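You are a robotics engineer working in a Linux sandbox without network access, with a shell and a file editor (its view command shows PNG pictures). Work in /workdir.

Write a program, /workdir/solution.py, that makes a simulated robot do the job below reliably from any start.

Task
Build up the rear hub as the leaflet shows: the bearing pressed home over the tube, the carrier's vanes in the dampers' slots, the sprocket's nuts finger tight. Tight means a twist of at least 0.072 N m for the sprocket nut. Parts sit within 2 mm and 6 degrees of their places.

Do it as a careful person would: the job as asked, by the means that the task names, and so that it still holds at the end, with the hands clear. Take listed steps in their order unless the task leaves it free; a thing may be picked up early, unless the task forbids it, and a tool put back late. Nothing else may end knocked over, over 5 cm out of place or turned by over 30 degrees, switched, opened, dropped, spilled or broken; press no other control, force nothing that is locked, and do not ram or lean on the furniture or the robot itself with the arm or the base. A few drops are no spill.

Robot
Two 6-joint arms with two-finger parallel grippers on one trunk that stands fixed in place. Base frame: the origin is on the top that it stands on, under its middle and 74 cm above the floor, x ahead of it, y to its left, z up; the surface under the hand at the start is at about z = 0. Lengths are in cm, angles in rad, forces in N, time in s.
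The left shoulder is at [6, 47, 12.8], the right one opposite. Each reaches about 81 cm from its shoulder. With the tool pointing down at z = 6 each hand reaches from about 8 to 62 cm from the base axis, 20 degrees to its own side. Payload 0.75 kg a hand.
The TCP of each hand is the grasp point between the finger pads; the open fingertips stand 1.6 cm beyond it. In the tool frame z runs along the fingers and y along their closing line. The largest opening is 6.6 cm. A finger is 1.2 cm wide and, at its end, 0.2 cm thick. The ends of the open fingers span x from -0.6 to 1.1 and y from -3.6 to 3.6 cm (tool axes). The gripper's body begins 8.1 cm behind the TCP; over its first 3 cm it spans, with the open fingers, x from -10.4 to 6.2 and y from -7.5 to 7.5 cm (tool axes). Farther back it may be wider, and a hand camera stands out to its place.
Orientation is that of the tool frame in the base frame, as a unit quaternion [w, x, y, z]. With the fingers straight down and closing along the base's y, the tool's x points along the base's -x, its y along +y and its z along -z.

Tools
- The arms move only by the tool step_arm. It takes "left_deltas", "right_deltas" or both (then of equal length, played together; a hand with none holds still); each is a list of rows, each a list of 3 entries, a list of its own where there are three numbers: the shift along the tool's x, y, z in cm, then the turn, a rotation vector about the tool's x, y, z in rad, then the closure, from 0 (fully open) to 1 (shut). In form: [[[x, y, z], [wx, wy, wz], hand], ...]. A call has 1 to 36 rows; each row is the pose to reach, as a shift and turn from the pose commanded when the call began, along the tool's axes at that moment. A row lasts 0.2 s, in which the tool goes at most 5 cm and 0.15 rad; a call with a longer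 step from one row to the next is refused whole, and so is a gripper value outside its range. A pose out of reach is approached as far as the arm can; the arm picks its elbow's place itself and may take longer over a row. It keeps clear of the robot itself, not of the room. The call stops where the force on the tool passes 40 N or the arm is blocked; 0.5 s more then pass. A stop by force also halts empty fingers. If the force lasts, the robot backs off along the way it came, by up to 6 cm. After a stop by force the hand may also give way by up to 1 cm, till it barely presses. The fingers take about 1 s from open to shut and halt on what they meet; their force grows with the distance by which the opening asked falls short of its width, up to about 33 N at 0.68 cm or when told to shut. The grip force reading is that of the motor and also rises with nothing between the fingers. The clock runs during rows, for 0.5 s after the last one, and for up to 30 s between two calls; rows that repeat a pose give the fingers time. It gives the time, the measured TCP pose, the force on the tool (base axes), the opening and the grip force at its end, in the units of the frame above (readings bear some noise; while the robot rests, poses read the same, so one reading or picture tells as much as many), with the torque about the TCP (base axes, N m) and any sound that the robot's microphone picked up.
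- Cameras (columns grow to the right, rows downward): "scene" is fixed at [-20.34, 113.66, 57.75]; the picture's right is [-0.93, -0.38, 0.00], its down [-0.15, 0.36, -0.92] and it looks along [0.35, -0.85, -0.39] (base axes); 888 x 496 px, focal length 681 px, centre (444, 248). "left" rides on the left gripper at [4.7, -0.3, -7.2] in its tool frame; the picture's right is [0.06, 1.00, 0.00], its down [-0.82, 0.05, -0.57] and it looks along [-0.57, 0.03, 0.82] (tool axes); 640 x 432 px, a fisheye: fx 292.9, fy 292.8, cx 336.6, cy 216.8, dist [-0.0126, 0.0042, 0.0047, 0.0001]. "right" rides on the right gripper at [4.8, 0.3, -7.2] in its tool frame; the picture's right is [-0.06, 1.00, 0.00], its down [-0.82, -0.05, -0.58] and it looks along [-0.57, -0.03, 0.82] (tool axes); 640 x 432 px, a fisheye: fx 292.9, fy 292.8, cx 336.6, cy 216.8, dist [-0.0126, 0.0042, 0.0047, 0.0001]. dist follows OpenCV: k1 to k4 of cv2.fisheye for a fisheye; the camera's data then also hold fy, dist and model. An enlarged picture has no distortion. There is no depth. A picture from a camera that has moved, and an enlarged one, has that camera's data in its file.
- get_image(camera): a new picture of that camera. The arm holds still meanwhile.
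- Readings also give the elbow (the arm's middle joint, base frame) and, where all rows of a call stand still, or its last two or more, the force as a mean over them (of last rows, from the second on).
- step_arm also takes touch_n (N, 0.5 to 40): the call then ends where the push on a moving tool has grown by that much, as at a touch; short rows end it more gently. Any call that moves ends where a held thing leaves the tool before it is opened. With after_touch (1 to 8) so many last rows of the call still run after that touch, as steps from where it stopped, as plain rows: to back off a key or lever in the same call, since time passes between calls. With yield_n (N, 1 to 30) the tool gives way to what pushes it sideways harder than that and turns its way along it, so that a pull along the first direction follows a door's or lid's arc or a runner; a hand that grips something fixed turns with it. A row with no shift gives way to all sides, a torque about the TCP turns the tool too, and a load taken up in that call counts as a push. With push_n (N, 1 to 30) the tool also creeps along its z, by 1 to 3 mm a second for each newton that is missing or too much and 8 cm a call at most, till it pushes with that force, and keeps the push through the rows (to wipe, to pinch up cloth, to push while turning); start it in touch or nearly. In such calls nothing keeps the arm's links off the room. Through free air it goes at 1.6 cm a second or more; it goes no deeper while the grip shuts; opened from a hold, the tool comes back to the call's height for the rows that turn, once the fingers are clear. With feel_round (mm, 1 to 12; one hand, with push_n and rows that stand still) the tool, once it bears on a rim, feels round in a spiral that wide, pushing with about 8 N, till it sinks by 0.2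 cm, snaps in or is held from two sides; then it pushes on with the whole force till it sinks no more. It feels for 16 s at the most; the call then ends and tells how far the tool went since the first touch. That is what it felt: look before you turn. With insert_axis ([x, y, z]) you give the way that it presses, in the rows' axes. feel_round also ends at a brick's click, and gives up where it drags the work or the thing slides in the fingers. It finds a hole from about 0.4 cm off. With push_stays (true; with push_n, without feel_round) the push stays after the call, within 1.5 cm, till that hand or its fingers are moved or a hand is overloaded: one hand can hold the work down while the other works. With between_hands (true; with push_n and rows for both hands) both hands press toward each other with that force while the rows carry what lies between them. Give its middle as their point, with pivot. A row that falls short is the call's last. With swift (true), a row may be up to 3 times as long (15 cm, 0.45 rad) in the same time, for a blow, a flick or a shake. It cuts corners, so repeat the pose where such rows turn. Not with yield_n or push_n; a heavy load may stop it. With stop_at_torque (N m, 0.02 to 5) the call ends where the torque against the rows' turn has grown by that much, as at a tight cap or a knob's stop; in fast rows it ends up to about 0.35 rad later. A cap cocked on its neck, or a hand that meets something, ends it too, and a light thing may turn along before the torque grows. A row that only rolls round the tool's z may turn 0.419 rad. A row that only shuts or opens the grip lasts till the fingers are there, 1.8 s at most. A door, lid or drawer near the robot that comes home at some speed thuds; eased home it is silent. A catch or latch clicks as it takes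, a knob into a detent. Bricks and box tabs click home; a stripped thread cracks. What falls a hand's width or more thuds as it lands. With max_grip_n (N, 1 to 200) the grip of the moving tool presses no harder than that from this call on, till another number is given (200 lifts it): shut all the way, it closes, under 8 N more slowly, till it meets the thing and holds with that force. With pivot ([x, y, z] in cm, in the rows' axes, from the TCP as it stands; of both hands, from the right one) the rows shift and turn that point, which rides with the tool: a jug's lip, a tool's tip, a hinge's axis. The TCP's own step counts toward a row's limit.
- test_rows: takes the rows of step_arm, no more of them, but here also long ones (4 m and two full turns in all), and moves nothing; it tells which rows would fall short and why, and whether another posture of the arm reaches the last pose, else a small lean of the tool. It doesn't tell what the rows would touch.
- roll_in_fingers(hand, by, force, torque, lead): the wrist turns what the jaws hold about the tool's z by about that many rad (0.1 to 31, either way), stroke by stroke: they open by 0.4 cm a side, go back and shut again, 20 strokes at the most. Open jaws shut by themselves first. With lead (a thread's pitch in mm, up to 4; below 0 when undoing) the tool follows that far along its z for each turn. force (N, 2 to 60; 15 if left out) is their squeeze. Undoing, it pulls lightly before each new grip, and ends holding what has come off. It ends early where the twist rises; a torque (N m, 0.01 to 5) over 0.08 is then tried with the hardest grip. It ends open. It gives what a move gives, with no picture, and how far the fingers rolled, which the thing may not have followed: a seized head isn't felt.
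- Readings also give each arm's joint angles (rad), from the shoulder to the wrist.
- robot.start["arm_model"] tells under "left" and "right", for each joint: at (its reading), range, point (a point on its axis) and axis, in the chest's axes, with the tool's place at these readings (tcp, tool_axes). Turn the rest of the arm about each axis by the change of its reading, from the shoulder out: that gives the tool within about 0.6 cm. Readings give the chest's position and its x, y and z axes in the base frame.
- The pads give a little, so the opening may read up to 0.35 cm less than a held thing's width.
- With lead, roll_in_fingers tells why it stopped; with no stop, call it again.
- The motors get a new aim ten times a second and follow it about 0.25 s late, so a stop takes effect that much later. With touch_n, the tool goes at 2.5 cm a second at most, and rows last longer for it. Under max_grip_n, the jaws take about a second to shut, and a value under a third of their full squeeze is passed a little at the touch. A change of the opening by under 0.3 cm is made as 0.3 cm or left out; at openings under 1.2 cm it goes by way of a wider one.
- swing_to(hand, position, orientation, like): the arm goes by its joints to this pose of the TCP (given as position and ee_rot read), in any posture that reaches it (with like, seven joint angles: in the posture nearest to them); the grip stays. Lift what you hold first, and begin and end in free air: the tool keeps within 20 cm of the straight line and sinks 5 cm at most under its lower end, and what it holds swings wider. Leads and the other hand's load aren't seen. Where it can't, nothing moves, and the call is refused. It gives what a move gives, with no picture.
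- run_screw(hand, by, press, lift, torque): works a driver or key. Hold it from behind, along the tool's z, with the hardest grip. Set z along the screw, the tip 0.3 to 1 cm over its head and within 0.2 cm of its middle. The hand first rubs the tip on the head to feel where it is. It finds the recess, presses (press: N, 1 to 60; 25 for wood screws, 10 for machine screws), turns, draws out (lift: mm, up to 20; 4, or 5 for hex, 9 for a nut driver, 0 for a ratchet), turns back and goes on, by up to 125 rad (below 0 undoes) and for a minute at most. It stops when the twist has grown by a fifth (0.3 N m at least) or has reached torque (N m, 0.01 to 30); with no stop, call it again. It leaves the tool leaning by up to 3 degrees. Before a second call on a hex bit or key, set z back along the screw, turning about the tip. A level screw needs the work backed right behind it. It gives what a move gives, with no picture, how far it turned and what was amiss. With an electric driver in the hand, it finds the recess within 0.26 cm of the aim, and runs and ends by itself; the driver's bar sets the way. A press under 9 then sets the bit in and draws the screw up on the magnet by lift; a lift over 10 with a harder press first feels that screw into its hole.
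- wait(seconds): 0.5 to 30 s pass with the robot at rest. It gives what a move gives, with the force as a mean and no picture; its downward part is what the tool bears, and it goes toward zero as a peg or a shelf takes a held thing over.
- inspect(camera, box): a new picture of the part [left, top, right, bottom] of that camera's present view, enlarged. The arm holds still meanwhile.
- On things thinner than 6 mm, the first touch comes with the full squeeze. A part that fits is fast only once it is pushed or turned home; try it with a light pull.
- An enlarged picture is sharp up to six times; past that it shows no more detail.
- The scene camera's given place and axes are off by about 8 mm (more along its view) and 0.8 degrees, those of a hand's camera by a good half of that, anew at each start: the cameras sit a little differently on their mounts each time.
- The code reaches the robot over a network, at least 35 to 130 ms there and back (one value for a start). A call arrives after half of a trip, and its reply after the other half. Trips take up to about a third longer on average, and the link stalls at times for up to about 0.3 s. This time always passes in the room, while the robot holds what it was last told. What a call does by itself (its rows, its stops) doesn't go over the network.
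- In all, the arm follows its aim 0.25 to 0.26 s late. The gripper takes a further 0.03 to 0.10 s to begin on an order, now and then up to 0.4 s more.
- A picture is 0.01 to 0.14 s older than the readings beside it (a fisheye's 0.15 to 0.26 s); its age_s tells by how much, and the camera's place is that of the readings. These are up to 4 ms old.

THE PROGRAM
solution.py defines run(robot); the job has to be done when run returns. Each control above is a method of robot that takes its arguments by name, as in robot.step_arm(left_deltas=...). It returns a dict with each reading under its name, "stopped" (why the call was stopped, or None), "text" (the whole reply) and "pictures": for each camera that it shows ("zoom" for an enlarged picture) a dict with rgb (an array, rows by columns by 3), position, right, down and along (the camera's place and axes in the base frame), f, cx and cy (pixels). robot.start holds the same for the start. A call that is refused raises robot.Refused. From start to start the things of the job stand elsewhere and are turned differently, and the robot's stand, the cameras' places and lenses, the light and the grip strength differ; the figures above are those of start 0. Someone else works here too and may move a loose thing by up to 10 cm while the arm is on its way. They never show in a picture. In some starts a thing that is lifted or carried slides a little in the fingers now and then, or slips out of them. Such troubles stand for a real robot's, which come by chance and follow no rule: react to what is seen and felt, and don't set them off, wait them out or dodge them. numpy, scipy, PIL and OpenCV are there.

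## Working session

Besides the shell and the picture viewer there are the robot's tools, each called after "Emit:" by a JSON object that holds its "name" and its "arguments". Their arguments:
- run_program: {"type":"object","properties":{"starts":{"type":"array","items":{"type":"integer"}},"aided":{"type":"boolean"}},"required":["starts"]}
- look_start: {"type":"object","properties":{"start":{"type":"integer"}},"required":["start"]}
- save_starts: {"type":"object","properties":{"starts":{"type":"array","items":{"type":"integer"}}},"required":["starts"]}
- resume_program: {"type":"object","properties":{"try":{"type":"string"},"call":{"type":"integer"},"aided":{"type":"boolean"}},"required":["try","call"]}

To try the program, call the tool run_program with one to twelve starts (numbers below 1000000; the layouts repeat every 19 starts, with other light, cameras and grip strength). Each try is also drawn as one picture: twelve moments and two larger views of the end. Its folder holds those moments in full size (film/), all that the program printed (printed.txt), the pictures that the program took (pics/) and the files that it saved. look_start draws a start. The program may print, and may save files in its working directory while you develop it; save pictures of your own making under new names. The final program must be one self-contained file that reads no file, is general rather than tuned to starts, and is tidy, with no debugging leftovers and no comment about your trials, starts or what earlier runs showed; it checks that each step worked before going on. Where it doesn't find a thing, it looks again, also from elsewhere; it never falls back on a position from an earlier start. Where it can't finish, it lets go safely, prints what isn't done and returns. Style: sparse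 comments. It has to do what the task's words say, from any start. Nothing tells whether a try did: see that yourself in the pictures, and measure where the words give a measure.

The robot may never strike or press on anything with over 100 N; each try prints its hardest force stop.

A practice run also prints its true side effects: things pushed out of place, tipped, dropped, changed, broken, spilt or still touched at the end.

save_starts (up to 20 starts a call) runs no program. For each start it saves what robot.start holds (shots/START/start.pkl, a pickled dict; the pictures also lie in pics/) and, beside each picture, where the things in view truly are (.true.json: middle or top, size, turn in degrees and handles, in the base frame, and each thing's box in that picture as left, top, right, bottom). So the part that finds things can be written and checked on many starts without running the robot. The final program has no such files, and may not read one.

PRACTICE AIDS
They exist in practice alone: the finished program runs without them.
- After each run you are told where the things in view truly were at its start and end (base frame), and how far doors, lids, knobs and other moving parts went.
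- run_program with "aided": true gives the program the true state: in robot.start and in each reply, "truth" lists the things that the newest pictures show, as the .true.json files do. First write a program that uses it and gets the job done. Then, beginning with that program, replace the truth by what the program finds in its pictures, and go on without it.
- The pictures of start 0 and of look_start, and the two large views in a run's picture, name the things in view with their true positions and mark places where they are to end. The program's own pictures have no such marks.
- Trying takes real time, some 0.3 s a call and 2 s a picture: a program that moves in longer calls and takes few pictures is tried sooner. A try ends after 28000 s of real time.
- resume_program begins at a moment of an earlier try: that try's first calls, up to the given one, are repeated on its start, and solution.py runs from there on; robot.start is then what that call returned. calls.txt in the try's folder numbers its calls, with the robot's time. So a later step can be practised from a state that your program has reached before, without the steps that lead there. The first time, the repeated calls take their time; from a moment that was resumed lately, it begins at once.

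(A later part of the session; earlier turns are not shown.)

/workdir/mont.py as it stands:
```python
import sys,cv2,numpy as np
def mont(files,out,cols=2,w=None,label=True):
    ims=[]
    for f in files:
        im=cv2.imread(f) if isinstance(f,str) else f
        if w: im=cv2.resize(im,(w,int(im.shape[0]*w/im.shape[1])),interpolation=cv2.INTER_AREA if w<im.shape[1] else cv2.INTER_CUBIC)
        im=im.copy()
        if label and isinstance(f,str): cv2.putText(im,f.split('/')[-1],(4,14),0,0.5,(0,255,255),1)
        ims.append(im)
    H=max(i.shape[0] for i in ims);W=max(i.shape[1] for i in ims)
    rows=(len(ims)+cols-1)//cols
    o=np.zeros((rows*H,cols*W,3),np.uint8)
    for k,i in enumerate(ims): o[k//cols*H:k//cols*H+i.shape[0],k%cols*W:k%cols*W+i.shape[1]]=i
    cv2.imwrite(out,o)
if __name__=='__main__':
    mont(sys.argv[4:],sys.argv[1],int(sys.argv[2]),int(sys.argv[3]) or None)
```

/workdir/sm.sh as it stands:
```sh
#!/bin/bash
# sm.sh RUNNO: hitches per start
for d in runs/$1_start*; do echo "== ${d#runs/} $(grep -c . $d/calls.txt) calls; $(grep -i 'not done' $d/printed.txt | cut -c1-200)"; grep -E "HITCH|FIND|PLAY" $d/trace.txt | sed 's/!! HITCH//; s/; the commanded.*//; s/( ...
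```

```bash
cd /workdir; cp -r src src_v6; ./sm.sh 036 40 | grep -v PLAY
```

```text
== 036_start247 901 calls; 
 143 forced drop tube (13.67 -8.20 8.35 | 88.6 tilt 0.5) hub dist 10.8
 146 the tube slipped out of the fingers
 159 FIND tube (13.71 -8.09 0.00 | -0.0 tilt 0.0)
 169 forced drop tube (13.69 -8.07 2.80 | 90.0 tilt 0.3) hub dist 10.7
 172 the tube slipped out of the fingers
 186 FIND tube (13.67 -8.01 0.00 | 0.0 tilt 0.0)
 382 forced drop carrier (31.47 -7.68 12.38 | 2.6 tilt 0.4) hub dist 13.6
 385 the carrier slipped out of the fingers
 398 FIND carrier (32.44 -10.34 0.00 | 64.1 tilt 0.0)
 445 forced drop sprocket (29.77 12.01 12.19 | 37.2 tilt 0.8) hub dist 15.0
 448 the sprocket slipped out of the fingers
 462 FIND sprocket (29.76 12.02 0.00 | 36.3 tilt 0.0)
 496 the fingers have not got the sprocket
 500 the sprocket is not where it was
 678 forced drop nut (20.25 -4.13 11.65 | -173.7 tilt 0.7) hub dist 2.4
 681 the nut slipped out of the fingers
 695 FIND nut askew (20.46 -7.58 8.62 | -9.8 tilt 100.4)
 730 FIND nut (24.11 -18.02 0.00 | 23.3 tilt 0.0)
== 036_start249 906 calls; 
 156 forced drop bearing (14.28 10.38 1.66 | -67.3 tilt 0.9) hub dist 12.0
 159 the bearing slipped out of the fingers
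 173 FIND bearing (14.30 10.38 0.00 | -0.0 tilt 0.0)
 236 forced drop damper (24.03 0.45 6.85 | 5.6 tilt 0.3) hub dist 4.0
 239 the damper slipped out of the fingers
 253 FIND damper fitted (23.96 0.22 4.46 | 5.5 tilt 0.0)
 355 forced drop carrier (34.91 -6.12 8.38 | 1.1 tilt 1.3) hub dist 16.0
 358 the carrier slipped out of the fingers
 371 FIND carrier (36.67 -11.77 0.00 | 23.9 tilt 0.0)
 385 forced drop carrier (36.49 -11.92 1.64 | 23.6 tilt 0.8) hub dist 20.1
 388 the carrier slipped out of the fingers
 402 FIND carrier (35.69 -12.71 0.00 | 31.4 tilt 0.0)
 439 forced drop sprocket (31.35 13.43 10.16 | 61.9 tilt 0.5) hub dist 17.7
 442 the sprocket slipped out of the fingers
 456 FIND sprocket askew (31.32 12.76 1.58 | 61.7 tilt 9.4)
 469 forced drop sprocket (31.12 12.74 8.64 | 151.4 tilt 9.7) hub dist 17.0
 472 the sprocket slipped out of the fingers
 486 FIND sprocket askew (31.02 12.94 1.13 | 61.4 tilt 11.0)
 523 the sprocket slipped out of the fingers
 537 FIND sprocket (32.26 33.20 0.00 | 57.9 tilt 0.0)
 547 the sprocket slipped out of the fingers
 561 FIND sprocket (32.08 33.12 0.00 | 58.7 tilt 0.0)
 736 the nut is not where it was
== 036_start251 824 calls; 
 297 forced drop damper (12.87 -21.23 3.05 | 5.8 tilt 0.4) hub dist 21.4
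 300 the damper slipped out of the fingers
 314 FIND damper (13.12 -22.03 0.00 | -13.3 tilt 0.0)
 589 forced drop nut (23.83 15.15 2.39 | -158.4 tilt 0.5) hub dist 17.5
 592 the nut slipped out of the fingers
 606 FIND nut (23.98 15.15 0.00 | 21.6 tilt 0.0)
 608 the nut is not where it was
 692 forced drop nut (24.85 14.44 2.40 | -149.6 tilt 0.4) hub dist 17.0
 695 the nut slipped out of the fingers
 709 FIND nut (24.64 14.10 0.00 | 33.6 tilt 0.0)
== 036_start252 1132 calls; Not done: nut 4, centring the carrier (no nut is to be seen)
 163 stopped in row 6 (left hand): the held thing left the tool
 168 the hub is not where it was
 257 the bearing has not snapped home
 401 forced drop carrier (23.94 -0.78 6.61 | 18.7 tilt 0.5) hub dist 0.1
 519 forced drop nut (30.02 35.68 2.18 | -129.7 tilt 0.1) hub dist 36.7
 522 the nut slipped out of the fingers
 536 FIND nut (29.93 35.60 0.00 | 51.0 tilt 0.0)
 731 forced drop nut (28.37 -2.31 12.39 | -161.2 tilt 0.4) hub dist 4.7
 734 the nut slipped out of the fingers
 932 no nut is to be seen
1131 no nut is to be seen
== 036_start253 877 calls; 
 376 forced drop sprocket (23.43 -0.44 11.64 | 4.5 tilt 0.7) hub dist 0.1
 379 the sprocket slipped out of the fingers
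 393 FIND sprocket fitted (23.41 -0.47 7.65 | 4.5 tilt 0.0)
 659 forced drop nut (31.94 5.10 10.76 | -156.5 tilt 0.4) hub dist 10.0
 662 the nut slipped out of the fingers
 676 FIND nut askew (30.24 10.28 0.87 | 161.7 tilt 103.2)
 693 the nut slipped out of the fingers
 707 FIND nut askew (29.09 7.88 0.84 | 51.5 tilt 89.7)
 742 FIND nut (32.45 13.39 0.00 | 13.3 tilt 0.0)
 757 forced drop nut (32.52 13.31 3.02 | -167.0 tilt 0.4) hub dist 16.4
 760 the nut slipped out of the fingers
 774 FIND nut (32.54 13.31 0.00 | 13.5 tilt 0.0)
== 036_start254 762 calls; 
 94 the hub is not where it was
 126 forced drop tube (19.89 -0.37 8.89 | -69.6 tilt 0.6) hub dist 0.1
 129 the tube slipped out of the fingers
 142 FIND tube fitted (19.97 -0.30 1.06 | 20.3 tilt 0.0)
 160 forced drop bearing (20.08 -0.48 9.11 | 65.0 tilt 0.2) hub dist 0.1
 163 the bearing slipped out of the fingers
 177 FIND bearing fitted (19.95 -0.46 5.77 | 20.4 tilt 0.0)
 269 forced drop damper (18.64 2.93 5.89 | 110.2 tilt 0.4) hub dist 3.7
 272 the damper slipped out of the fingers
 286 FIND damper fitted (18.51 3.06 4.57 | 110.5 tilt 0.0)
 528 forced drop nut (24.45 -2.52 12.28 | -160.6 tilt 0.2) hub dist 4.9
 531 the nut slipped out of the fingers
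 544 FIND nut askew (25.10 -3.41 9.08 | 126.1 tilt 92.1)
 563 forced drop nut (32.01 12.03 1.59 | 45.1 tilt 6.3) hub dist 17.6
 566 the nut slipped out of the fingers
 581 FIND nut (32.21 11.85 0.00 | 47.7 tilt 0.0)
== 036_start255 959 calls; 
 124 forced drop tube (12.43 9.40 2.48 | -88.9 tilt 0.4) hub dist 16.3
 127 the tube slipped out of the fingers
 141 FIND tube (12.42 9.13 0.00 | 0.0 tilt 0.0)
 236 the damper does not go in
 295 forced drop damper (24.38 2.86 9.00 | 95.9 tilt 0.1) hub dist 4.0
 298 the damper slipped out of the fingers
 311 FIND damper askew (24.11 2.57 5.58 | 99.5 tilt 16.3)
 445 forced drop sprocket (37.49 13.63 5.42 | 81.8 tilt 0.2) hub dist 22.0
 448 the sprocket slipped out of the fingers
 462 FIND sprocket askew (37.50 13.77 2.21 | 80.9 tilt 0.3)
 518 forced drop nut (17.42 11.73 8.35 | -159.3 tilt 0.1) hub dist 12.4
 521 the nut slipped out of the fingers
 535 FIND nut (18.32 9.25 0.00 | 20.4 tilt 0.0)
 643 forced drop nut (29.31 1.24 11.48 | -142.9 tilt 0.2) hub dist 4.4
 646 the nut slipped out of the fingers
 659 FIND nut askew (29.51 1.37 9.32 | 32.8 tilt 26.9)
 835 the nut cannot be put in from this grip
== 036_start256 809 calls; 
 310 forced drop sprocket (37.67 12.76 8.46 | 76.0 tilt 0.4) hub dist 19.5
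 313 the sprocket slipped out of the fingers
 377 FIND sprocket askew (37.57 12.20 2.24 | 77.1 tilt 0.1)
 408 forced drop sprocket (44.69 28.68 4.57 | -119.3 tilt 0.5) hub dist 36.2
 411 the sprocket slipped out of the fingers
 481 FIND sprocket (44.70 28.71 0.00 | 60.4 tilt 0.0)
== 036_start258 971 calls; 
 163 forced drop tube (24.14 -1.02 6.30 | 71.6 tilt 0.7) hub dist 0.1
 166 the tube slipped out of the fingers
 243 FIND tube fitted (24.01 -1.00 1.20 | 4.6 tilt 0.0)
 266 the bearing is not in its seat
 278 FIND bearing askew (24.13 -0.96 6.68 | -0.7 tilt 11.3)
 301 FIND bearing askew (24.07 -1.12 6.70 | 0.1 tilt 10.7)
 324 FIND bearing askew (24.05 -0.99 6.61 | -0.8 tilt 9.1)
 348 FIND bearing fitted (24.05 -1.06 5.95 | 4.6 tilt 0.0)
 400 forced drop damper (23.84 -40.23 2.62 | -69.2 tilt 0.1) hub dist 39.2
 403 the damper slipped out of the fingers
 417 FIND damper (23.12 -40.44 0.00 | -73.9 tilt 0.0)
 514 forced drop damper (24.23 -4.88 7.05 | -85.3 tilt 0.5) hub dist 3.8
 517 the damper slipped out of the fingers
 531 FIND damper fitted (24.40 -5.00 4.72 | -85.3 tilt 0.0)
 551 forced drop carrier (23.90 -1.00 9.64 | 4.5 tilt 0.4) hub dist 0.2
 554 the carrier slipped out of the fingers
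 567 FIND carrier fitted (24.08 -1.02 5.57 | 94.8 tilt 0.0)
 608 forced drop nut (21.14 13.75 4.28 | -155.7 tilt 0.3) hub dist 15.3
 611 the nut slipped out of the fingers
 625 FIND nut (20.65 13.78 0.00 | 22.1 tilt 0.0)
 710 forced drop nut (28.83 30.79 2.13 | -117.6 tilt 0.5) hub dist 32.3
 713 the nut slipped out of the fingers
 727 FIND nut (28.83 30.74 0.00 | 1.5 tilt 0.0)
== 036_start259 840 calls; 
 123 forced drop nut (21.03 11.16 4.30 | -142.8 tilt 0.2) hub dist 14.3
 126 the nut slipped out of the fingers
 140 FIND nut (21.30 11.34 0.00 | -25.1 tilt 0.0)
 198 forced drop bearing (12.11 -19.66 1.00 | 67.1 tilt 0.6) hub dist 21.6
 201 the bearing slipped out of the fingers
 215 FIND bearing (12.05 -19.74 0.00 | -0.1 tilt 0.0)
 362 forced drop damper (39.80 -14.29 6.82 | 89.9 tilt 0.5) hub dist 18.8
 365 the damper slipped out of the fingers
 379 FIND damper askew (39.06 -11.30 1.83 | 105.9 tilt 89.5)
 420 FIND damper (40.33 -26.57 0.00 | -108.3 tilt 0.0)
 463 forced drop carrier (31.75 -15.92 0.32 | 11.8 tilt 0.5) hub dist 14.9
 476 forced drop carrier (25.24 -2.40 7.04 | 1.3 tilt 0.3) hub dist 0.1
 479 the carrier slipped out of the fingers
 492 FIND carrier fitted (25.20 -2.36 5.46 | 1.6 tilt 0.0)
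 516 forced drop sprocket (25.27 -2.46 10.31 | -178.7 tilt 0.3) hub dist 0.0
 519 the sprocket slipped out of the fingers
 533 FIND sprocket fitted (25.31 -2.45 7.74 | 1.6 tilt 0.0)
== 036_start260 681 calls; 
 82 forced drop tube (6.37 -7.46 1.02 | 89.8 tilt 0.4) hub dist 15.6
 117 forced drop bearing (22.81 -13.13 3.93 | 67.8 tilt 0.3) hub dist 13.3
 120 the bearing slipped out of the fingers
 134 FIND bearing (22.71 -13.04 0.00 | -0.2 tilt 0.0)
 290 forced drop carrier (43.55 -2.89 3.34 | 34.6 tilt 1.6) hub dist 23.5
 293 the carrier slipped out of the fingers
 307 FIND carrier (44.86 -2.44 0.00 | 34.9 tilt 0.0)
== 036_start261 728 calls; 
 102 forced drop tube (18.35 -15.79 4.12 | 67.6 tilt 0.4) hub dist 14.0
 105 the tube slipped out of the fingers
 119 FIND tube (18.37 -15.72 0.00 | 0.0 tilt 0.0)
 149 the bearing is not where it was
 306 forced drop carrier (35.20 -7.81 12.11 | 29.8 tilt 0.5) hub dist 13.8
 309 the carrier slipped out of the fingers
 322 FIND carrier askew (36.50 -7.61 0.17 | 31.5 tilt 2.7)
 333 forced drop carrier (34.00 -18.88 4.91 | 20.5 tilt 0.9) hub dist 20.1
 336 the carrier slipped out of the fingers
 350 FIND carrier askew (35.96 -16.48 0.18 | 23.6 tilt 3.1)
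 576 the nut needs another grip
 646 the nut needs another grip
```

```bash
cd /workdir && awk '$1>=140 && $1<=290' runs/036_start252/trace.txt | cut -c1-200; awk '$1>=728' runs/036_start252/trace.txt | grep -v "   match" | cut -c1-200 | head -70
```

```text
 140    lower left -0.02 push 0.1
 141    grasped w 1.22 push 5.7 [0.00 0.00 0.00 deg | -0.00 -0.12 0.08]
 142  SET DOWN nut
 144    held 0.05/0.63 slid 0.15 [-1.17 -0.10 0.18 deg | 0.04 -0.14 0.20] w 1.22 true d(0.7 -0.1) z[2.6, 3.7] yaw -0 tilt 1
 149    lower left 0.57 push 11.0
 149    let go (15.99 15.95 0.27 | -157.4 tilt 0.3) hand tilt 1
 151    lane (array([41.343,  7.992]), array([21.,  0.])) []
 151  GRASP hub left (41.34 7.99 0.00 | 19.2 tilt 0.0) span 53 cost 0.0 q5 -0.1 w 4.70/6.4 tilt 0
 153    match l hub 0.69 n451 [-0.13 0.38 -0.29 deg | 0.04 -0.03 0.02] true d(0.7 0.0) z[0.0, 7.1] yaw 0 tilt 0
 160    lower left 0.04 push 0.6
 161    grasped w 4.78 push 5.0 [0.00 0.00 -0.00 deg | 0.02 0.01 -0.01]
 161    drag [0.00 0.00 0.00 deg | -10.11 -19.38 0.09]
 163 !! HITCH stopped in row 6 (left hand): the held thing left the tool; the commanded pose is now the measured one
 165    lane (array([19.162, -0.101]), array([21.,  0.])) []
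 165  GRASP hub right (19.16 -0.10 0.00 | 23.8 tilt 0.0) span 49 cost 0.0 q5 0.1 w 4.70/6.4 tilt 0
 168    match r hub 0.07 n431 [-0.01 0.04 4.20 deg | 1.75 0.19 0.00] true d(3.1 -2.9) z[0.0, 7.1] yaw -9 tilt 0
 168 !! HITCH the hub is not where it was
 168  LOOK FOR hub
 170    stock 1 missing ['nut']
 170    lane (array([23.103, -2.338]), array([24., -1.])) []
 170  GRASP hub right (23.10 -2.34 0.00 | 19.4 tilt 0.0) span 48 cost 0.0 q5 -1.0 w 4.70/6.4 tilt 0
 172    match r hub 0.75 n457 [-0.15 -0.08 -0.07 deg | -0.05 0.01 -0.09] true d(0.8 0.2) z[0.0, 7.1] yaw -0 tilt 0
 177    lower left 0.01 push 0.9
 178    grasped w 4.62 push 10.5 [0.00 0.00 0.00 deg | 0.06 0.02 0.02]
 178    drag [-0.00 -0.00 0.00 deg | 0.60 -1.50 -0.01]
 182    bear 0 z 5.80 [0.4, -0.1, 0.7]  
 182    dragged [-0.27 -0.30 0.02 deg | 0.09 0.59 0.28]
 184    match r hub 0.76 n453 [-0.18 -0.12 -0.04 deg | -0.64 0.11 -0.03] true d(0.8 0.2) z[0.0, 7.1] yaw -0 tilt 0
 184    lane (array([23.842, -0.89 ]), array([23.842, -0.89 ])) []
 184  GRASP tube right (20.96 -24.07 0.00 | 0.0 tilt 0.0) span 27 cost 0.0 q5 -0.2 w 1.55/3.4 tilt 0
 186    match r tube 0.62 n109 [0.11 -0.39 0.00 deg | -0.10 -0.24 0.36] true d(0.7 0.3) z[0.0, 4.8] yaw 0 tilt 0
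 191    lower left 0.03 push 1.1
 192    grasped w 1.59 push 4.1 [0.00 0.00 0.00 deg | 0.14 0.00 0.11]
 195    held 0.06/0.70 slid 0.15 [-0.09 -0.86 -0.01 deg | 0.15 0.00 -0.03] w 1.59 true d(0.9 0.3) z[8.4, 13.2] yaw 0 tilt 0
 196    match r hub 0.72 n359 [-0.17 0.00 -0.10 deg | -0.00 -0.03 -0.03] true d(0.8 0.2) z[0.0, 7.1] yaw -0 tilt 0
 205    held 0.08/0.76 slid 0.00 [-0.10 -0.86 -0.00 deg | 0.15 0.00 -0.03] w 1.59 true d(0.8 0.3) z[5.8, 10.7] yaw 0 tilt 1
 208    lower left 1.47 push 8.5
 209    feel z 5.82 : it sank and bears again, or is held from two sides; the commanded pose is now t
 209    let go (23.79 -0.95 2.39 | 64.0 tilt 0.3) hand tilt 1
 212    match r tube 0.75 n74 [-0.18 -0.04 0.00 deg | -0.15 0.08 0.34] true d(0.8 0.3) z[1.0, 5.8] yaw 0 tilt 0
 212 STEP 2 insert ['bearing'] t 0
 212  GRASP bearing left (26.70 16.58 0.00 | -0.0 tilt 0.0) span 37 cost 0.0 q5 -0.2 w 3.55/5.2 tilt 0
 215    match l bearing 0.71 n172 [0.18 0.32 -0.00 deg | 0.02 -0.03 0.02] true d(0.7 -0.0) z[0.0, 1.2] yaw 0 tilt 0
 223    lower left -0.04 push 1.4
 224    grasped w 3.54 push 5.0 [0.00 0.00 0.00 deg | -0.14 0.00 0.07]
 227    held 0.10/0.59 slid 0.07 [-0.12 0.92 0.05 deg | -0.11 -0.04 0.09] w 3.54 true d(0.7 -0.1) z[9.8, 11.1] yaw 0 tilt 1
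 228    match l hub 0.71 n285 [-0.10 0.46 -0.28 deg | 0.04 0.30 0.21] true d(0.8 -0.1) z[0.0, 7.1] yaw 0 tilt 0
 233    held 0.13/0.58 slid 0.04 [-0.35 1.14 0.07 deg | -0.12 -0.04 0.12] w 3.54 true d(0.8 -0.1) z[7.6, 8.9] yaw 0 tilt 0
 237    lower left 0.21 push 11.8
 237    let go (23.81 -0.59 6.81 | -71.3 tilt 0.5) hand tilt 1
 240    match l bearing 0.65 n173 [-0.12 0.15 -0.00 deg | 0.06 0.09 0.25] true d(0.7 -0.0) z[6.0, 7.2] yaw 0 tilt 0
 240 STEP 3 press_bearing [] t 0
 242    match l hub 0.71 n333 [-0.11 0.46 -0.15 deg | -0.00 -0.03 0.03] true d(0.8 -0.1) z[0.0, 7.1] yaw 0 tilt 0
 248    lower left 0.55 push 8.7
 249    bear 12 z 7.26 [0.8, -2.8, 11.8]  
 250    bear 22 z 7.26 [1.7, -4.0, 21.1]  
 251    bear 30 z 7.25 [2.6, -5.2, 25.0]  
 252    bear 36 z 7.25 [2.4, -5.5, 31.9]  
 253    bear 48 z 7.29 [-0.6, 0.5, 5.0]  stopped in row 3 (left hand): the force on the tool passed its limit at 42 N (the readings
 254    bear 58 z 7.29 [-0.2, 0.2, 5.4]  stopped in row 4 (left hand): the force on the tool passed its limit at 50 N (the readings
 255    bear 68 z 7.29 [-0.5, -1.0, 4.5]  stopped in row 4 (left hand): the force on the tool passed its limit at 56 N (the readings
 256    bear 0 z 7.30 [0.7, -1.2, 3.7]  
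 257 !! HITCH the bearing has not snapped home
 257    lane (array([23.799, -0.658]), array([23.799, -0.658])) []
 259    match l hub 0.71 n355 [-0.04 0.45 -0.01 deg | 0.02 0.03 -0.01] true d(0.8 -0.1) z[0.0, 7.1] yaw 0 tilt 0
 264    lower left 0.59 push 6.1
 265    bear 12 z 7.33 [-0.8, 0.1, 9.8]  
 266    bear 22 z 7.24 [0.1, -1.1, 18.4] snap 
 267    bear 0 z 7.26 [-0.4, 0.0, 2.1] snap 
 268 STEP 4 insert ['damper', 1] t 415
 268  GRASP damper right (12.04 -20.05 0.00 | -156.2 tilt 0.0) span 28 cost 0.0 q5 -0.2 w 2.98/4.8 tilt 0
 271    match r damper 0.70 n142 [0.45 -0.57 0.36 deg | -0.02 0.00 -0.15] true d(0.6 0.2) z[0.0, 2.4] yaw -0 tilt 0
 276    lower left 0.02 push 1.9
 277    grasped w 2.99 push 6.4 [0.00 0.00 0.00 deg | -0.01 -0.02 0.05]
 280    held 0.17/0.70 slid 0.08 [0.36 -0.36 0.30 deg | 0.00 -0.02 0.09] w 2.99 true d(0.8 0.1) z[10.2, 12.7] yaw -1 tilt 0
 281    match r hub 0.73 n241 [-0.14 -0.06 0.52 deg | -0.05 -0.30 -0.26] true d(0.7 0.2) z[0.0, 7.1] yaw -0 tilt 0
 290    held 0.26/0.72 slid 0.01 [0.36 -0.43 0.26 deg | 0.01 -0.02 0.10] w 2.99 true d(0.7 0.1) z[7.2, 9.7] yaw -0 tilt 1
 728    held 0.05/0.49 slid 0.07 [-0.78 -0.22 0.30 deg | 0.05 -0.05 0.10] w 1.22 true d(0.8 -0.1) z[12.2, 13.2] yaw 0 tilt 2
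 731 !! HITCH forced drop nut (28.37 -2.31 12.39 | -161.2 tilt 0.4) hub dist 4.7
 734 !! HITCH the nut slipped out of the fingers
 735  LOOK FOR nut
 741    identify nut 3 [28.4 -2.2  4. ] 12.0 -> 0.36 ('(30.93 -1.56 9.58 | -104.3 tilt 179.1)', 'true d(0.8 -0.1) z[8.3, 9.3] yaw 2 tilt 180')
 747    identify nut 3 [30.9 -1.6  9.1] 0.6 -> 0.13 ('(30.97 -1.60 9.53 | -163.3 tilt 179.2)', 'true d(0.7 -0.1) z[8.3, 9.3] yaw 1 tilt 180')
 784    stock 18 missing ['nut']
 790    identify nut 3 [35. -5.  2.] 12.0 -> 0.39 ('(31.00 -1.88 9.43 | -100.6 tilt 175.9)', 'true d(0.7 0.2) z[8.3, 9.3] yaw -1 tilt 180')
 796    identify nut 3 [31.  -1.9  8.9] 0.6 -> 0.14 ('(31.06 -1.85 9.35 | -102.0 tilt 178.8)', 'true d(0.6 0.2) z[8.3, 9.3] yaw -0 tilt 180')
 802    identify nut 3 [ 15. -45.   2.] 12.0 -> 0.21 ('(14.65 -45.25 1.30 | 150.8 tilt 114.4)', 'true d(7.7 40.6) z[8.3, 9.3] yaw 21 tilt 0')
 808    identify nut 3 [ 15.1 -45.3   1.1] 0.6 -> -0.01 ('(14.65 -45.25 1.30 | 150.8 tilt 114.4)', 'true d(7.7 40.6) z[8.3, 9.3] yaw 21 tilt 0')
 814    identify nut 3 [ 10. -35.   2.] 12.0 -> 0.18 ('(11.81 -38.98 0.60 | 26.9 tilt 79.1)', 'true d(11.4 34.7) z[8.3, 9.3] yaw 25 tilt 0')
 820    identify nut 3 [ 11.4 -39.4   0.7] 0.6 -> -0.01 ('(11.81 -38.98 0.60 | 26.9 tilt 79.1)', 'true d(11.4 34.7) z[8.3, 9.3] yaw 25 tilt 0')
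 827    identify nut 3 [ 5. 10.  2.] 12.0 -> 0.15 ('(0.75 0.35 1.34 | -26.9 tilt 113.3)', 'true d(19.8 0.5) z[8.3, 9.3] yaw -18 tilt 0')
 833    identify nut 3 [0.9 0.8 1.1] 0.6 -> 0.00 ('(0.35 0.87 1.04 | -21.4 tilt 113.3)', 'true d(20.4 -0.1) z[8.3, 9.3] yaw -24 tilt 0')
 840    identify nut 3 [ 55. -20.   2.] 12.0 -> 0.10 ('(56.92 -12.81 1.05 | 0.1 tilt 87.1)', 'true d(-25.2 10.6) z[8.3, 9.3] yaw 18 tilt 180')
 846    identify nut 3 [  0. -35.   2.] 12.0 -> 0.04 ('(-5.16 -41.79 0.58 | 29.3 tilt 49.6)', 'true d(28.0 37.5) z[8.3, 9.3] yaw 23 tilt 0')
 852    identify nut 3 [23.9 -0.6  6. ] 12.0 -> 0.40 ('(30.94 -1.83 9.35 | 18.2 tilt 176.7)', 'true d(0.8 0.1) z[8.3, 9.3] yaw -0 tilt 180')
 858    identify nut 3 [30.9 -1.8  8.8] 0.6 -> 0.15 ('(30.99 -1.86 9.44 | 78.7 tilt 179.0)', 'true d(0.7 0.2) z[8.3, 9.3] yaw -1 tilt 180')
 896    stock 18 missing ['nut']
 902    identify nut 3 [35.  0.  2.] 12.0 -> 0.36 ('(31.01 -1.81 9.39 | 137.5 tilt 179.7)', 'true d(0.7 0.1) z[8.3, 9.3] yaw 1 tilt 180')
 908    identify nut 3 [31.  -1.8  8.9] 0.6 -> 0.18 ('(31.00 -1.85 9.41 | -162.7 tilt 179.3)', 'true d(0.7 0.2) z[8.3, 9.3] yaw 1 tilt 180')
 914    identify nut 3 [ 40. -10.   2.] 12.0 -> 0.31 ('(31.02 -1.88 9.46 | -161.7 tilt 178.6)', 'true d(0.7 0.2) z[8.3, 9.3] yaw -0 tilt 180')
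 920    identify nut 3 [31.  -1.9  8.9] 0.6 -> 0.13 ('(30.97 -1.86 9.49 | -100.7 tilt 178.6)', 'true d(0.7 0.2) z[8.3, 9.3] yaw -1 tilt 180')
 926    identify nut 3 [24.  -0.9  6. ] 12.0 -> 0.38 ('(30.90 -1.88 9.45 | -161.9 tilt 176.7)', 'true d(0.8 0.2) z[8.3, 9.3] yaw -0 tilt 180')
 932    identify nut 3 [30.9 -1.9  8.9] 0.6 -> 0.18 ('(30.99 -1.86 9.40 | -162.0 tilt 179.6)', 'true d(0.7 0.2) z[8.3, 9.3] yaw 0 tilt 180')
 932 !! HITCH no nut is to be seen
 932  LOOK FOR nut
 938    identify nut 3 [28.4 -2.2  4. ] 12.0 -> 0.33 ('(30.94 -1.89 9.48 | -43.2 tilt 175.4)', 'true d(0.7 0.2) z[8.3, 9.3] yaw 1 tilt 180')
 944    identify nut 3 [31.  -1.9  9. ] 0.6 -> 0.18 ('(31.00 -1.83 9.45 | -162.2 tilt 179.3)', 'true d(0.7 0.1) z[8.3, 9.3] yaw 0 tilt 180')
 982    stock 18 missing ['nut']
 988    identify nut 3 [ 35. -10.   2.] 12.0 -> 0.20 ('(27.23 -8.29 3.27 | 35.3 tilt 70.4)', 'true d(-4.3 3.1) z[8.3, 9.3] yaw 17 tilt 0')
 994    identify nut 3 [27.1 -7.8  3.4] 0.6 -> -0.05 ('(27.01 -8.37 3.85 | 62.1 tilt 74.3)', 'true d(-4.0 3.2) z[8.3, 9.3] yaw -10 tilt 0')
1000    identify nut 3 [ 15. -45.   2.] 12.0 -> 0.13 ('(15.66 -50.20 1.05 | 126.1 tilt 117.0)', 'true d(6.7 45.5) z[8.3, 9.3] yaw -14 tilt 0')
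1006    identify nut 3 [ 16.1 -50.2   0.8] 0.6 -> -0.01 ('(15.66 -50.20 1.05 | 126.1 tilt 117.0)', 'true d(6.7 45.5) z[8.3, 9.3] yaw -14 tilt 0')
1012    identify nut 3 [ 10. -35.   2.] 12.0 -> 0.16 ('(11.72 -38.92 0.68 | 24.6 tilt 79.7)', 'true d(11.4 34.6) z[8.3, 9.3] yaw 27 tilt 0')
1018    identify nut 3 [ 11.4 -39.3   0.8] 0.6 -> -0.01 ('(11.72 -38.92 0.68 | 24.6 tilt 79.7)', 'true d(11.4 34.6) z[8.3, 9.3] yaw 27 tilt 0')
1025    identify nut 3 [10. 35.  2.] 12.0 -> 0.08 ('(5.95 36.94 1.23 | 7.0 tilt 106.1)', 'true d(14.7 -35.1) z[8.3, 9.3] yaw 8 tilt 0')
1033    identify nut 3 [  0. -35.   2.] 12.0 -> 0.03 ('(-6.10 -41.82 0.54 | 15.5 tilt 49.6)', 'true d(28.9 37.5) z[8.3, 9.3] yaw -24 tilt 0')
1040    identify nut 3 [15. 45.  2.] 12.0 -> 0.18 ('(16.60 49.98 0.87 | 71.3 tilt 70.5)', 'true d(10.6 -46.6) z[8.3, 9.3] yaw 1 tilt 0')
1046    identify nut 3 [16.1 50.   1. ] 0.6 -> 0.08 ('(16.41 49.91 0.32 | 25.5 tilt 51.1)', 'true d(10.7 -46.5) z[8.3, 9.3] yaw -13 tilt 0')
1052    identify nut 3 [23.9 -1.   6. ] 12.0 -> 0.37 ('(30.92 -1.55 9.59 | -163.3 tilt 173.2)', 'true d(0.8 -0.1) z[8.3, 9.3] yaw 1 tilt 180')
1058    identify nut 3 [30.9 -1.6  9.1] 0.6 -> 0.13 ('(30.97 -1.56 9.61 | -162.6 tilt 178.9)', 'true d(0.7 -0.1) z[8.3, 9.3] yaw 1 tilt 180')
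1095    stock 18 missing ['nut']
1101    identify nut 3 [35.  0.  2.] 12.0 -> 0.36 ('(30.99 -1.88 9.42 | 139.6 tilt 179.1)', 'true d(0.7 0.2) z[8.3, 9.3] yaw -2 tilt 180')
1107    identify nut 3 [31.  -1.9  8.9] 0.6 -> 0.16 ('(30.99 -1.87 9.40 | 139.0 tilt 179.3)', 'true d(0.7 0.2) z[8.3, 9.3] yaw -1 tilt 180')
1113    identify nut 3 [ 40. -10.   2.] 12.0 -> 0.29 ('(31.04 -1.91 9.47 | -88.9 tilt 178.7)', 'true d(0.7 0.2) z[8.3, 9.3] yaw -13 tilt 180')
1119    identify nut 3 [31.  -1.9  8.9] 0.6 -> 0.17 ('(30.98 -1.85 9.47 | -101.2 tilt 179.6)', 'true d(0.7 0.2) z[8.3, 9.3] yaw -1 tilt 180')
1125    identify nut 3 [24.  -0.5  6. ] 12.0 -> 0.40 ('(30.92 -1.82 9.45 | -155.6 tilt 177.0)', 'true d(0.8 0.1) z[8.3, 9.3] yaw -6 tilt 180')
1131    identify nut 3 [30.9 -1.8  8.9] 0.6 -> 0.14 ('(31.00 -1.84 9.45 | -40.5 tilt 179.1)', 'true d(0.7 0.1) z[8.3, 9.3] yaw -1 tilt 180')
1131 !! HITCH no nut is to be seen
1131 STEP 14 stand_down [] t 0
```

```bash
cd /workdir && for d in runs/03[456]_*; do echo -n "${d#runs/} "; awk '/STEP.*press_bearing/{on=1} /STEP.*damper/{on=0} on && /bear [1-9]/ {printf "%s:%s %s%s%s%s | ", $3, $5, $6,$7,$8, ($9=="snap"?" SNAP":"")} on && /lower/ {printf "(%s) ", $6}' $d/trace.txt; echo; done | cut -c1-330
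```

```text
034_start228 (8.9) 12:7.19 [0.5,0.8,12.2] | 22:7.18 [0.9,-2.1,19.1] | 30:7.11 [0.3,-2.2,24.7] SNAP | 
034_start231 
034_start234 (5.5) 12:7.17 [-0.2,-0.1,9.2] | 22:7.15 [0.2,0.8,15.1] | 30:7.06 [1.5,4.7,22.7] SNAP | 
034_start238 
034_start239 (8.4) 12:7.29 [1.0,0.3,12.5] | 22:7.29 [0.7,1.7,19.8] | 30:7.18 [0.8,3.2,25.3] SNAP | 
034_start240 (9.0) 12:7.18 [0.6,1.0,13.0] | 22:7.17 [0.8,2.4,18.6] | 30:7.07 [1.9,4.8,25.1] SNAP | 
034_start241 (5.9) 12:7.19 [-0.5,-0.6,7.3] | 22:7.16 [1.2,1.4,17.4] | 30:7.09 [2.5,6.0,23.1] SNAP | 
034_start242 (13.7) 12:7.23 [0.0,-2.0,14.7] | 22:7.15 [0.3,2.3,21.2] SNAP | 
034_start243 
034_start244 (8.7) 12:7.13 [0.4,0.2,12.1] | 22:7.08 [1.8,4.6,19.2] SNAP | 
034_start245 (6.6) 12:7.03 [-0.4,0.2,6.2] | 22:7.02 [1.5,1.7,17.0] | 30:6.95 [0.7,2.4,25.4] SNAP | 
034_start246 (8.7) 12:7.20 [0.5,0.9,8.3] | 22:7.19 [2.1,4.7,15.6] | 30:7.10 [1.7,4.9,21.5] SNAP | 
035_start229 (8.6) 12:7.16 [1.1,1.0,13.9] | 22:7.15 [0.4,0.7,21.1] | 30:7.05 [0.8,3.0,27.6] SNAP | 
035_start231 (9.1) 12:7.19 [-0.2,-2.1,13.2] | 22:7.09 [0.7,-2.3,17.7] SNAP | 
035_start233 (10.5) 12:7.34 [-0.9,0.7,10.8] | 22:7.26 [0.0,0.6,16.1] SNAP | 
035_start235 (10.3) 12:7.21 [0.3,0.0,8.9] | 22:7.09 [2.6,-6.6,14.7] SNAP | 
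035_start236 (13.3) 12:7.18 [-0.1,-0.8,12.7] | 22:7.18 [0.6,-1.8,19.9] | 30:7.09 [0.8,-1.6,24.8] SNAP | 
035_start237 (10.3) 12:6.99 [0.3,0.6,13.0] | 22:6.99 [0.6,1.2,18.7] | 30:6.92 [1.2,4.5,26.0] SNAP | 
035_start238 (9.3) 12:7.14 [0.7,0.8,11.0] | 22:7.05 [0.6,1.4,17.6] SNAP | 
035_start239 (5.0) 12:7.27 [-0.7,-1.5,9.8] | 22:7.26 [0.0,1.1,18.0] | 30:7.17 [0.2,0.2,22.3] SNAP | 
035_start240 (7.4) 12:7.10 [0.6,0.1,13.2] | 22:7.09 [0.8,3.1,18.6] | 30:7.02 [0.7,3.7,26.0] SNAP | 
035_start242 (4.5) 12:7.23 [1.0,3.0,11.9] | 22:7.11 [2.6,6.6,17.1] SNAP | 
035_start243 (9.2) 12:7.18 [1.0,0.5,9.9] | 22:7.16 [1.9,3.5,18.0] | 30:7.08 [1.8,4.9,25.9] SNAP | 
035_start246 (7.7) 12:7.19 [0.5,2.3,10.5] | 22:7.08 [1.8,5.6,16.9] SNAP | 
036_start247 (4.1) 12:7.20 [0.8,-0.9,10.4] | 22:7.18 [0.2,-0.4,15.5] | 30:7.07 [0.8,-2.4,23.3] SNAP | 
036_start249 (8.2) 12:7.11 [1.6,-1.2,12.9] | 22:7.02 [1.4,-2.9,15.8] SNAP | 
036_start251 (11.7) 12:6.98 [-0.2,-1.1,13.7] | 22:6.90 [0.2,-2.0,18.2] SNAP | 
036_start252 (8.7) 12:7.26 [0.8,-2.8,11.8] | 22:7.26 [1.7,-4.0,21.1] | 30:7.25 [2.6,-5.2,25.0] | 36:7.25 [2.4,-5.5,31.9] | 48:7.29 [-0.6,0.5,5.0] | 58:7.29 [-0.2,0.2,5.4] | 68:7.29 [-0.5,-1.0,4.5] | (6.1) 12:7.33 [-0.8,0.1,9.8] | 22:7.24 [0.1,-1.1,18.4] SNAP | 
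036_start253 (10.1) 12:7.17 [0.2,0.3,10.9] | 22:7.16 [0.6,2.1,18.5] | 30:7.09 [1.5,4.7,27.1] SNAP | 
036_start254 (8.4) 12:7.08 [0.2,1.9,8.9] | 22:6.98 [1.4,5.4,15.7] SNAP | 
036_start255 (6.3) 12:7.20 [0.0,2.0,11.7] | 22:7.17 [1.4,4.4,18.0] | 30:7.10 [2.7,6.2,24.6] SNAP | 
036_start256 (10.0) 12:7.02 [0.6,-1.0,14.5] | 22:7.01 [0.1,-1.2,20.2] | 30:6.93 [-0.3,2.2,29.3] SNAP | 
036_start258 (8.1) 12:7.29 [-0.1,-0.6,8.0] | 22:7.28 [0.1,1.4,17.2] | 30:7.27 [-0.2,0.4,21.3] | 36:7.22 [0.3,2.7,21.9] SNAP | 
036_start259 (9.7) 12:7.15 [0.2,0.1,10.8] | 22:7.04 [-0.1,3.2,18.7] SNAP | 
036_start260 (5.1) 12:7.20 [0.0,2.6,11.8] | 22:7.10 [0.5,2.1,17.2] SNAP | 
036_start261 (13.3) 12:7.18 [0.2,1.7,13.5] | 22:7.10 [1.7,2.8,19.8] SNAP | 
```

```bash
cd /workdir && cat pic.py; python3 mont.py tmp/o.png 3 640 $(python3 pic.py 036_start252 743 745 747 242 259 240)
```

```text
# pic.py RUN call... -> paths of the pictures taken at these calls
import sys,pickle,glob,os
def paths(run):
    L=pickle.load(open(run+'/log.pkl','rb'));fs=sorted(f for f in glob.glob(run+'/pics/*.png') if not os.path.basename(f).startswith('000'));fs.sort(key=lambda f:int(os.path.basename(f).split('_')[0]))
    return dict(zip([i for i,l in enumerate(L) if l[0] in('inspect','get_image')],fs))
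if __name__=='__main__':
    P=paths(sys.argv[1]); print(' '.join(P[int(c)] for c in sys.argv[2:]))Traceback (most recent call last):
  File "/workdir/pic.py", line 7, in <module>
    P=paths(sys.argv[1]); print(' '.join(P[int(c)] for c in sys.argv[2:]))
  File "/workdir/pic.py", line 4, in paths
    L=pickle.load(open(run+'/log.pkl','rb'));fs=sorted(f for f in glob.glob(run+'/pics/*.png') if not os.path.basename(f).startswith('000'));fs.sort(key=lambda f:int(os.path.basename(f).split('_')[0]))
                  ~~~~^^^^^^^^^^^^^^^^^^^^^
FileNotFoundError: [Errno 2] No such file or directory: '036_start252/log.pkl'
Traceback (most recent call last):
  File "/workdir/mont.py", line 16, in <module>
    mont(sys.argv[4:],sys.argv[1],int(sys.argv[2]),int(sys.argv[3]) or None)
    ~~~~^^^^^^^^^^^^^^^^^^^^^^^^^^^^^^^^^^^^^^^^^^^^^^^^^^^^^^^^^^^^^^^^^^^^
  File "/workdir/mont.py", line 10, in mont
    H=max(i.shape[0] for i in ims);W=max(i.shape[1] for i in ims)
ValueError: max() iterable argument is empty
```

View /workdir/tmp/o.png

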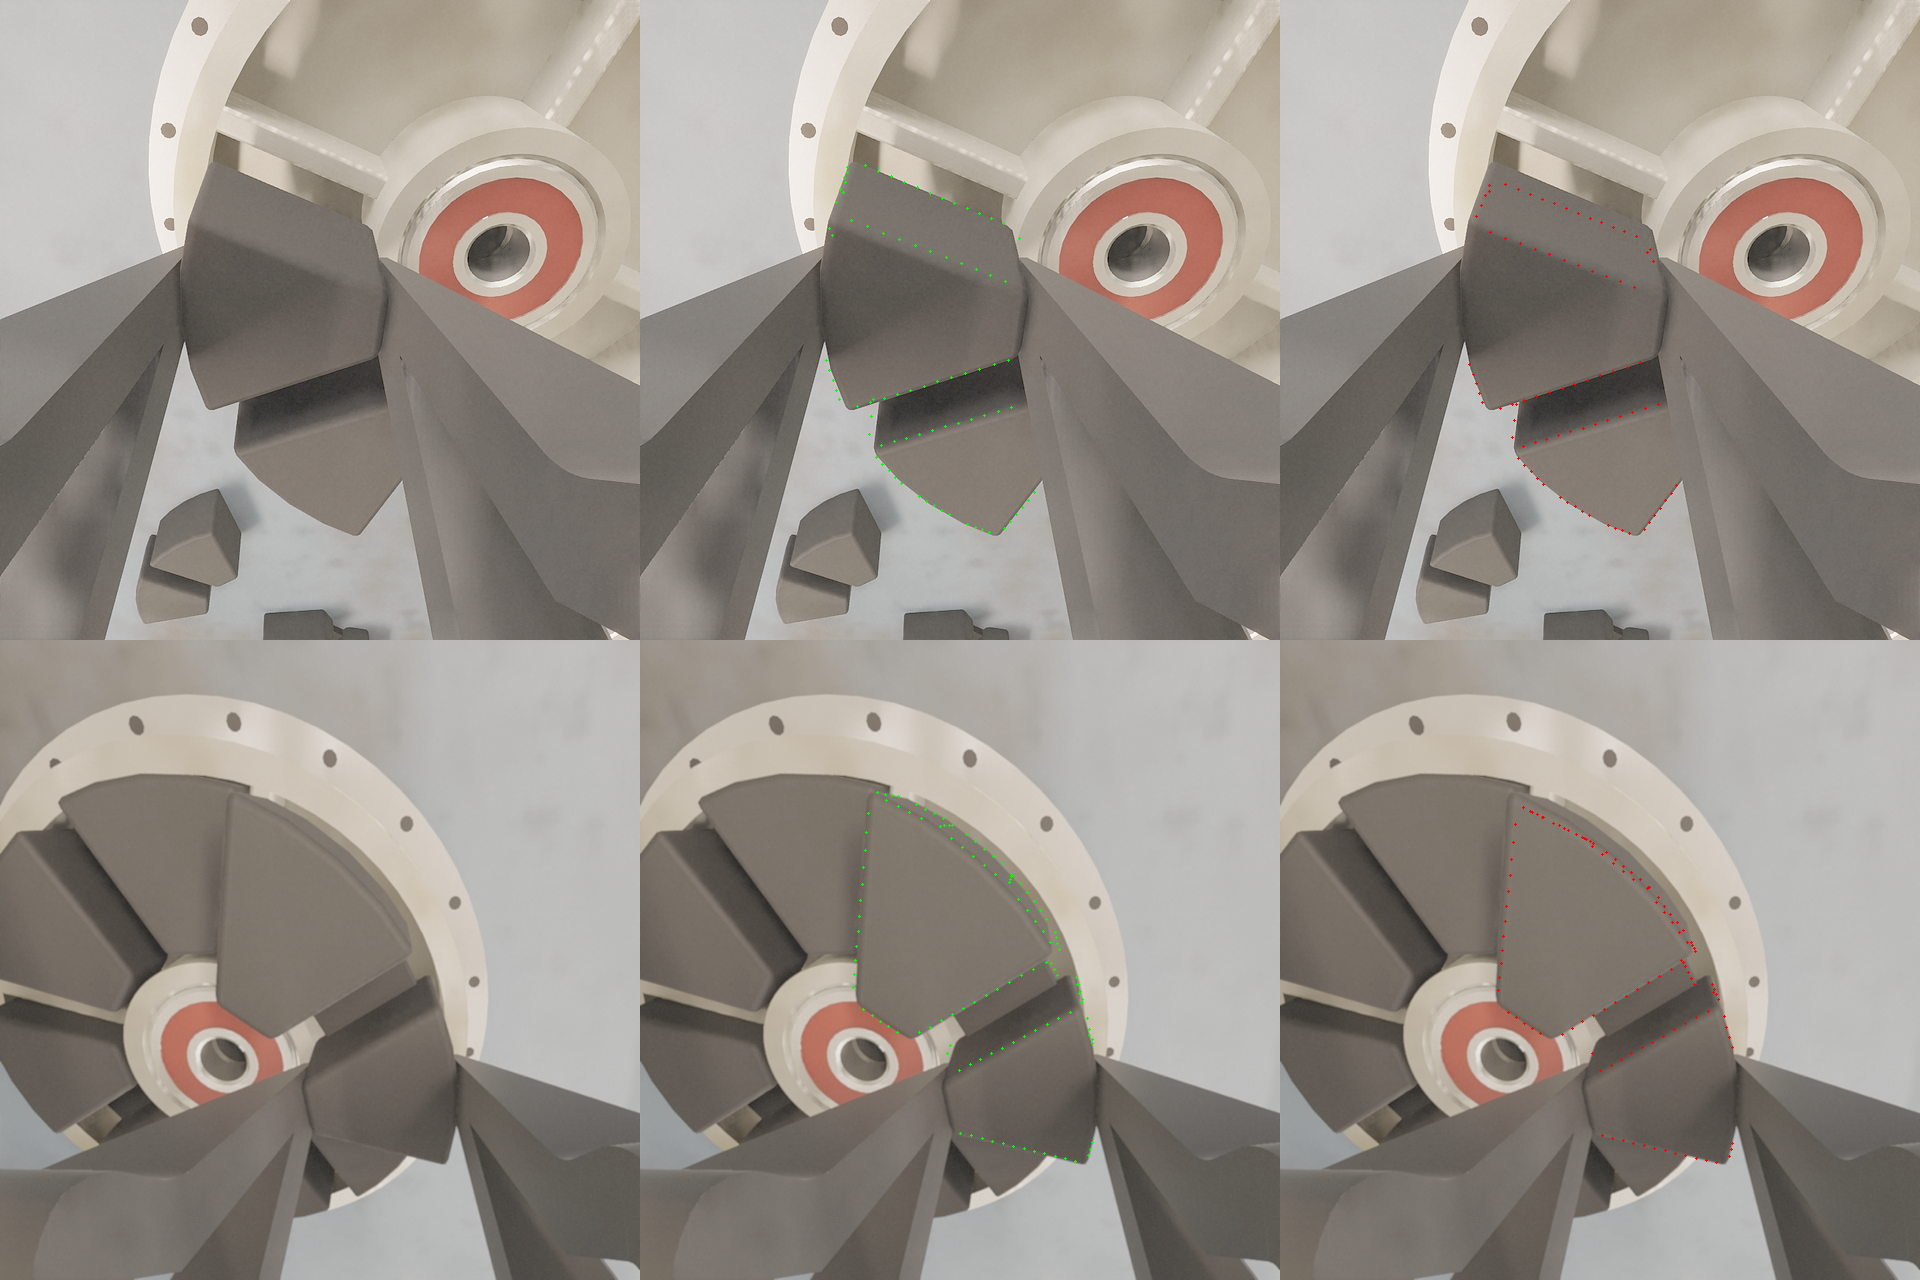

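```bash
cd /workdir && python3 mont.py tmp/o.png 3 600 $(python3 pic.py runs/036_start252 743 745 747)
```

```text
(no output)
```

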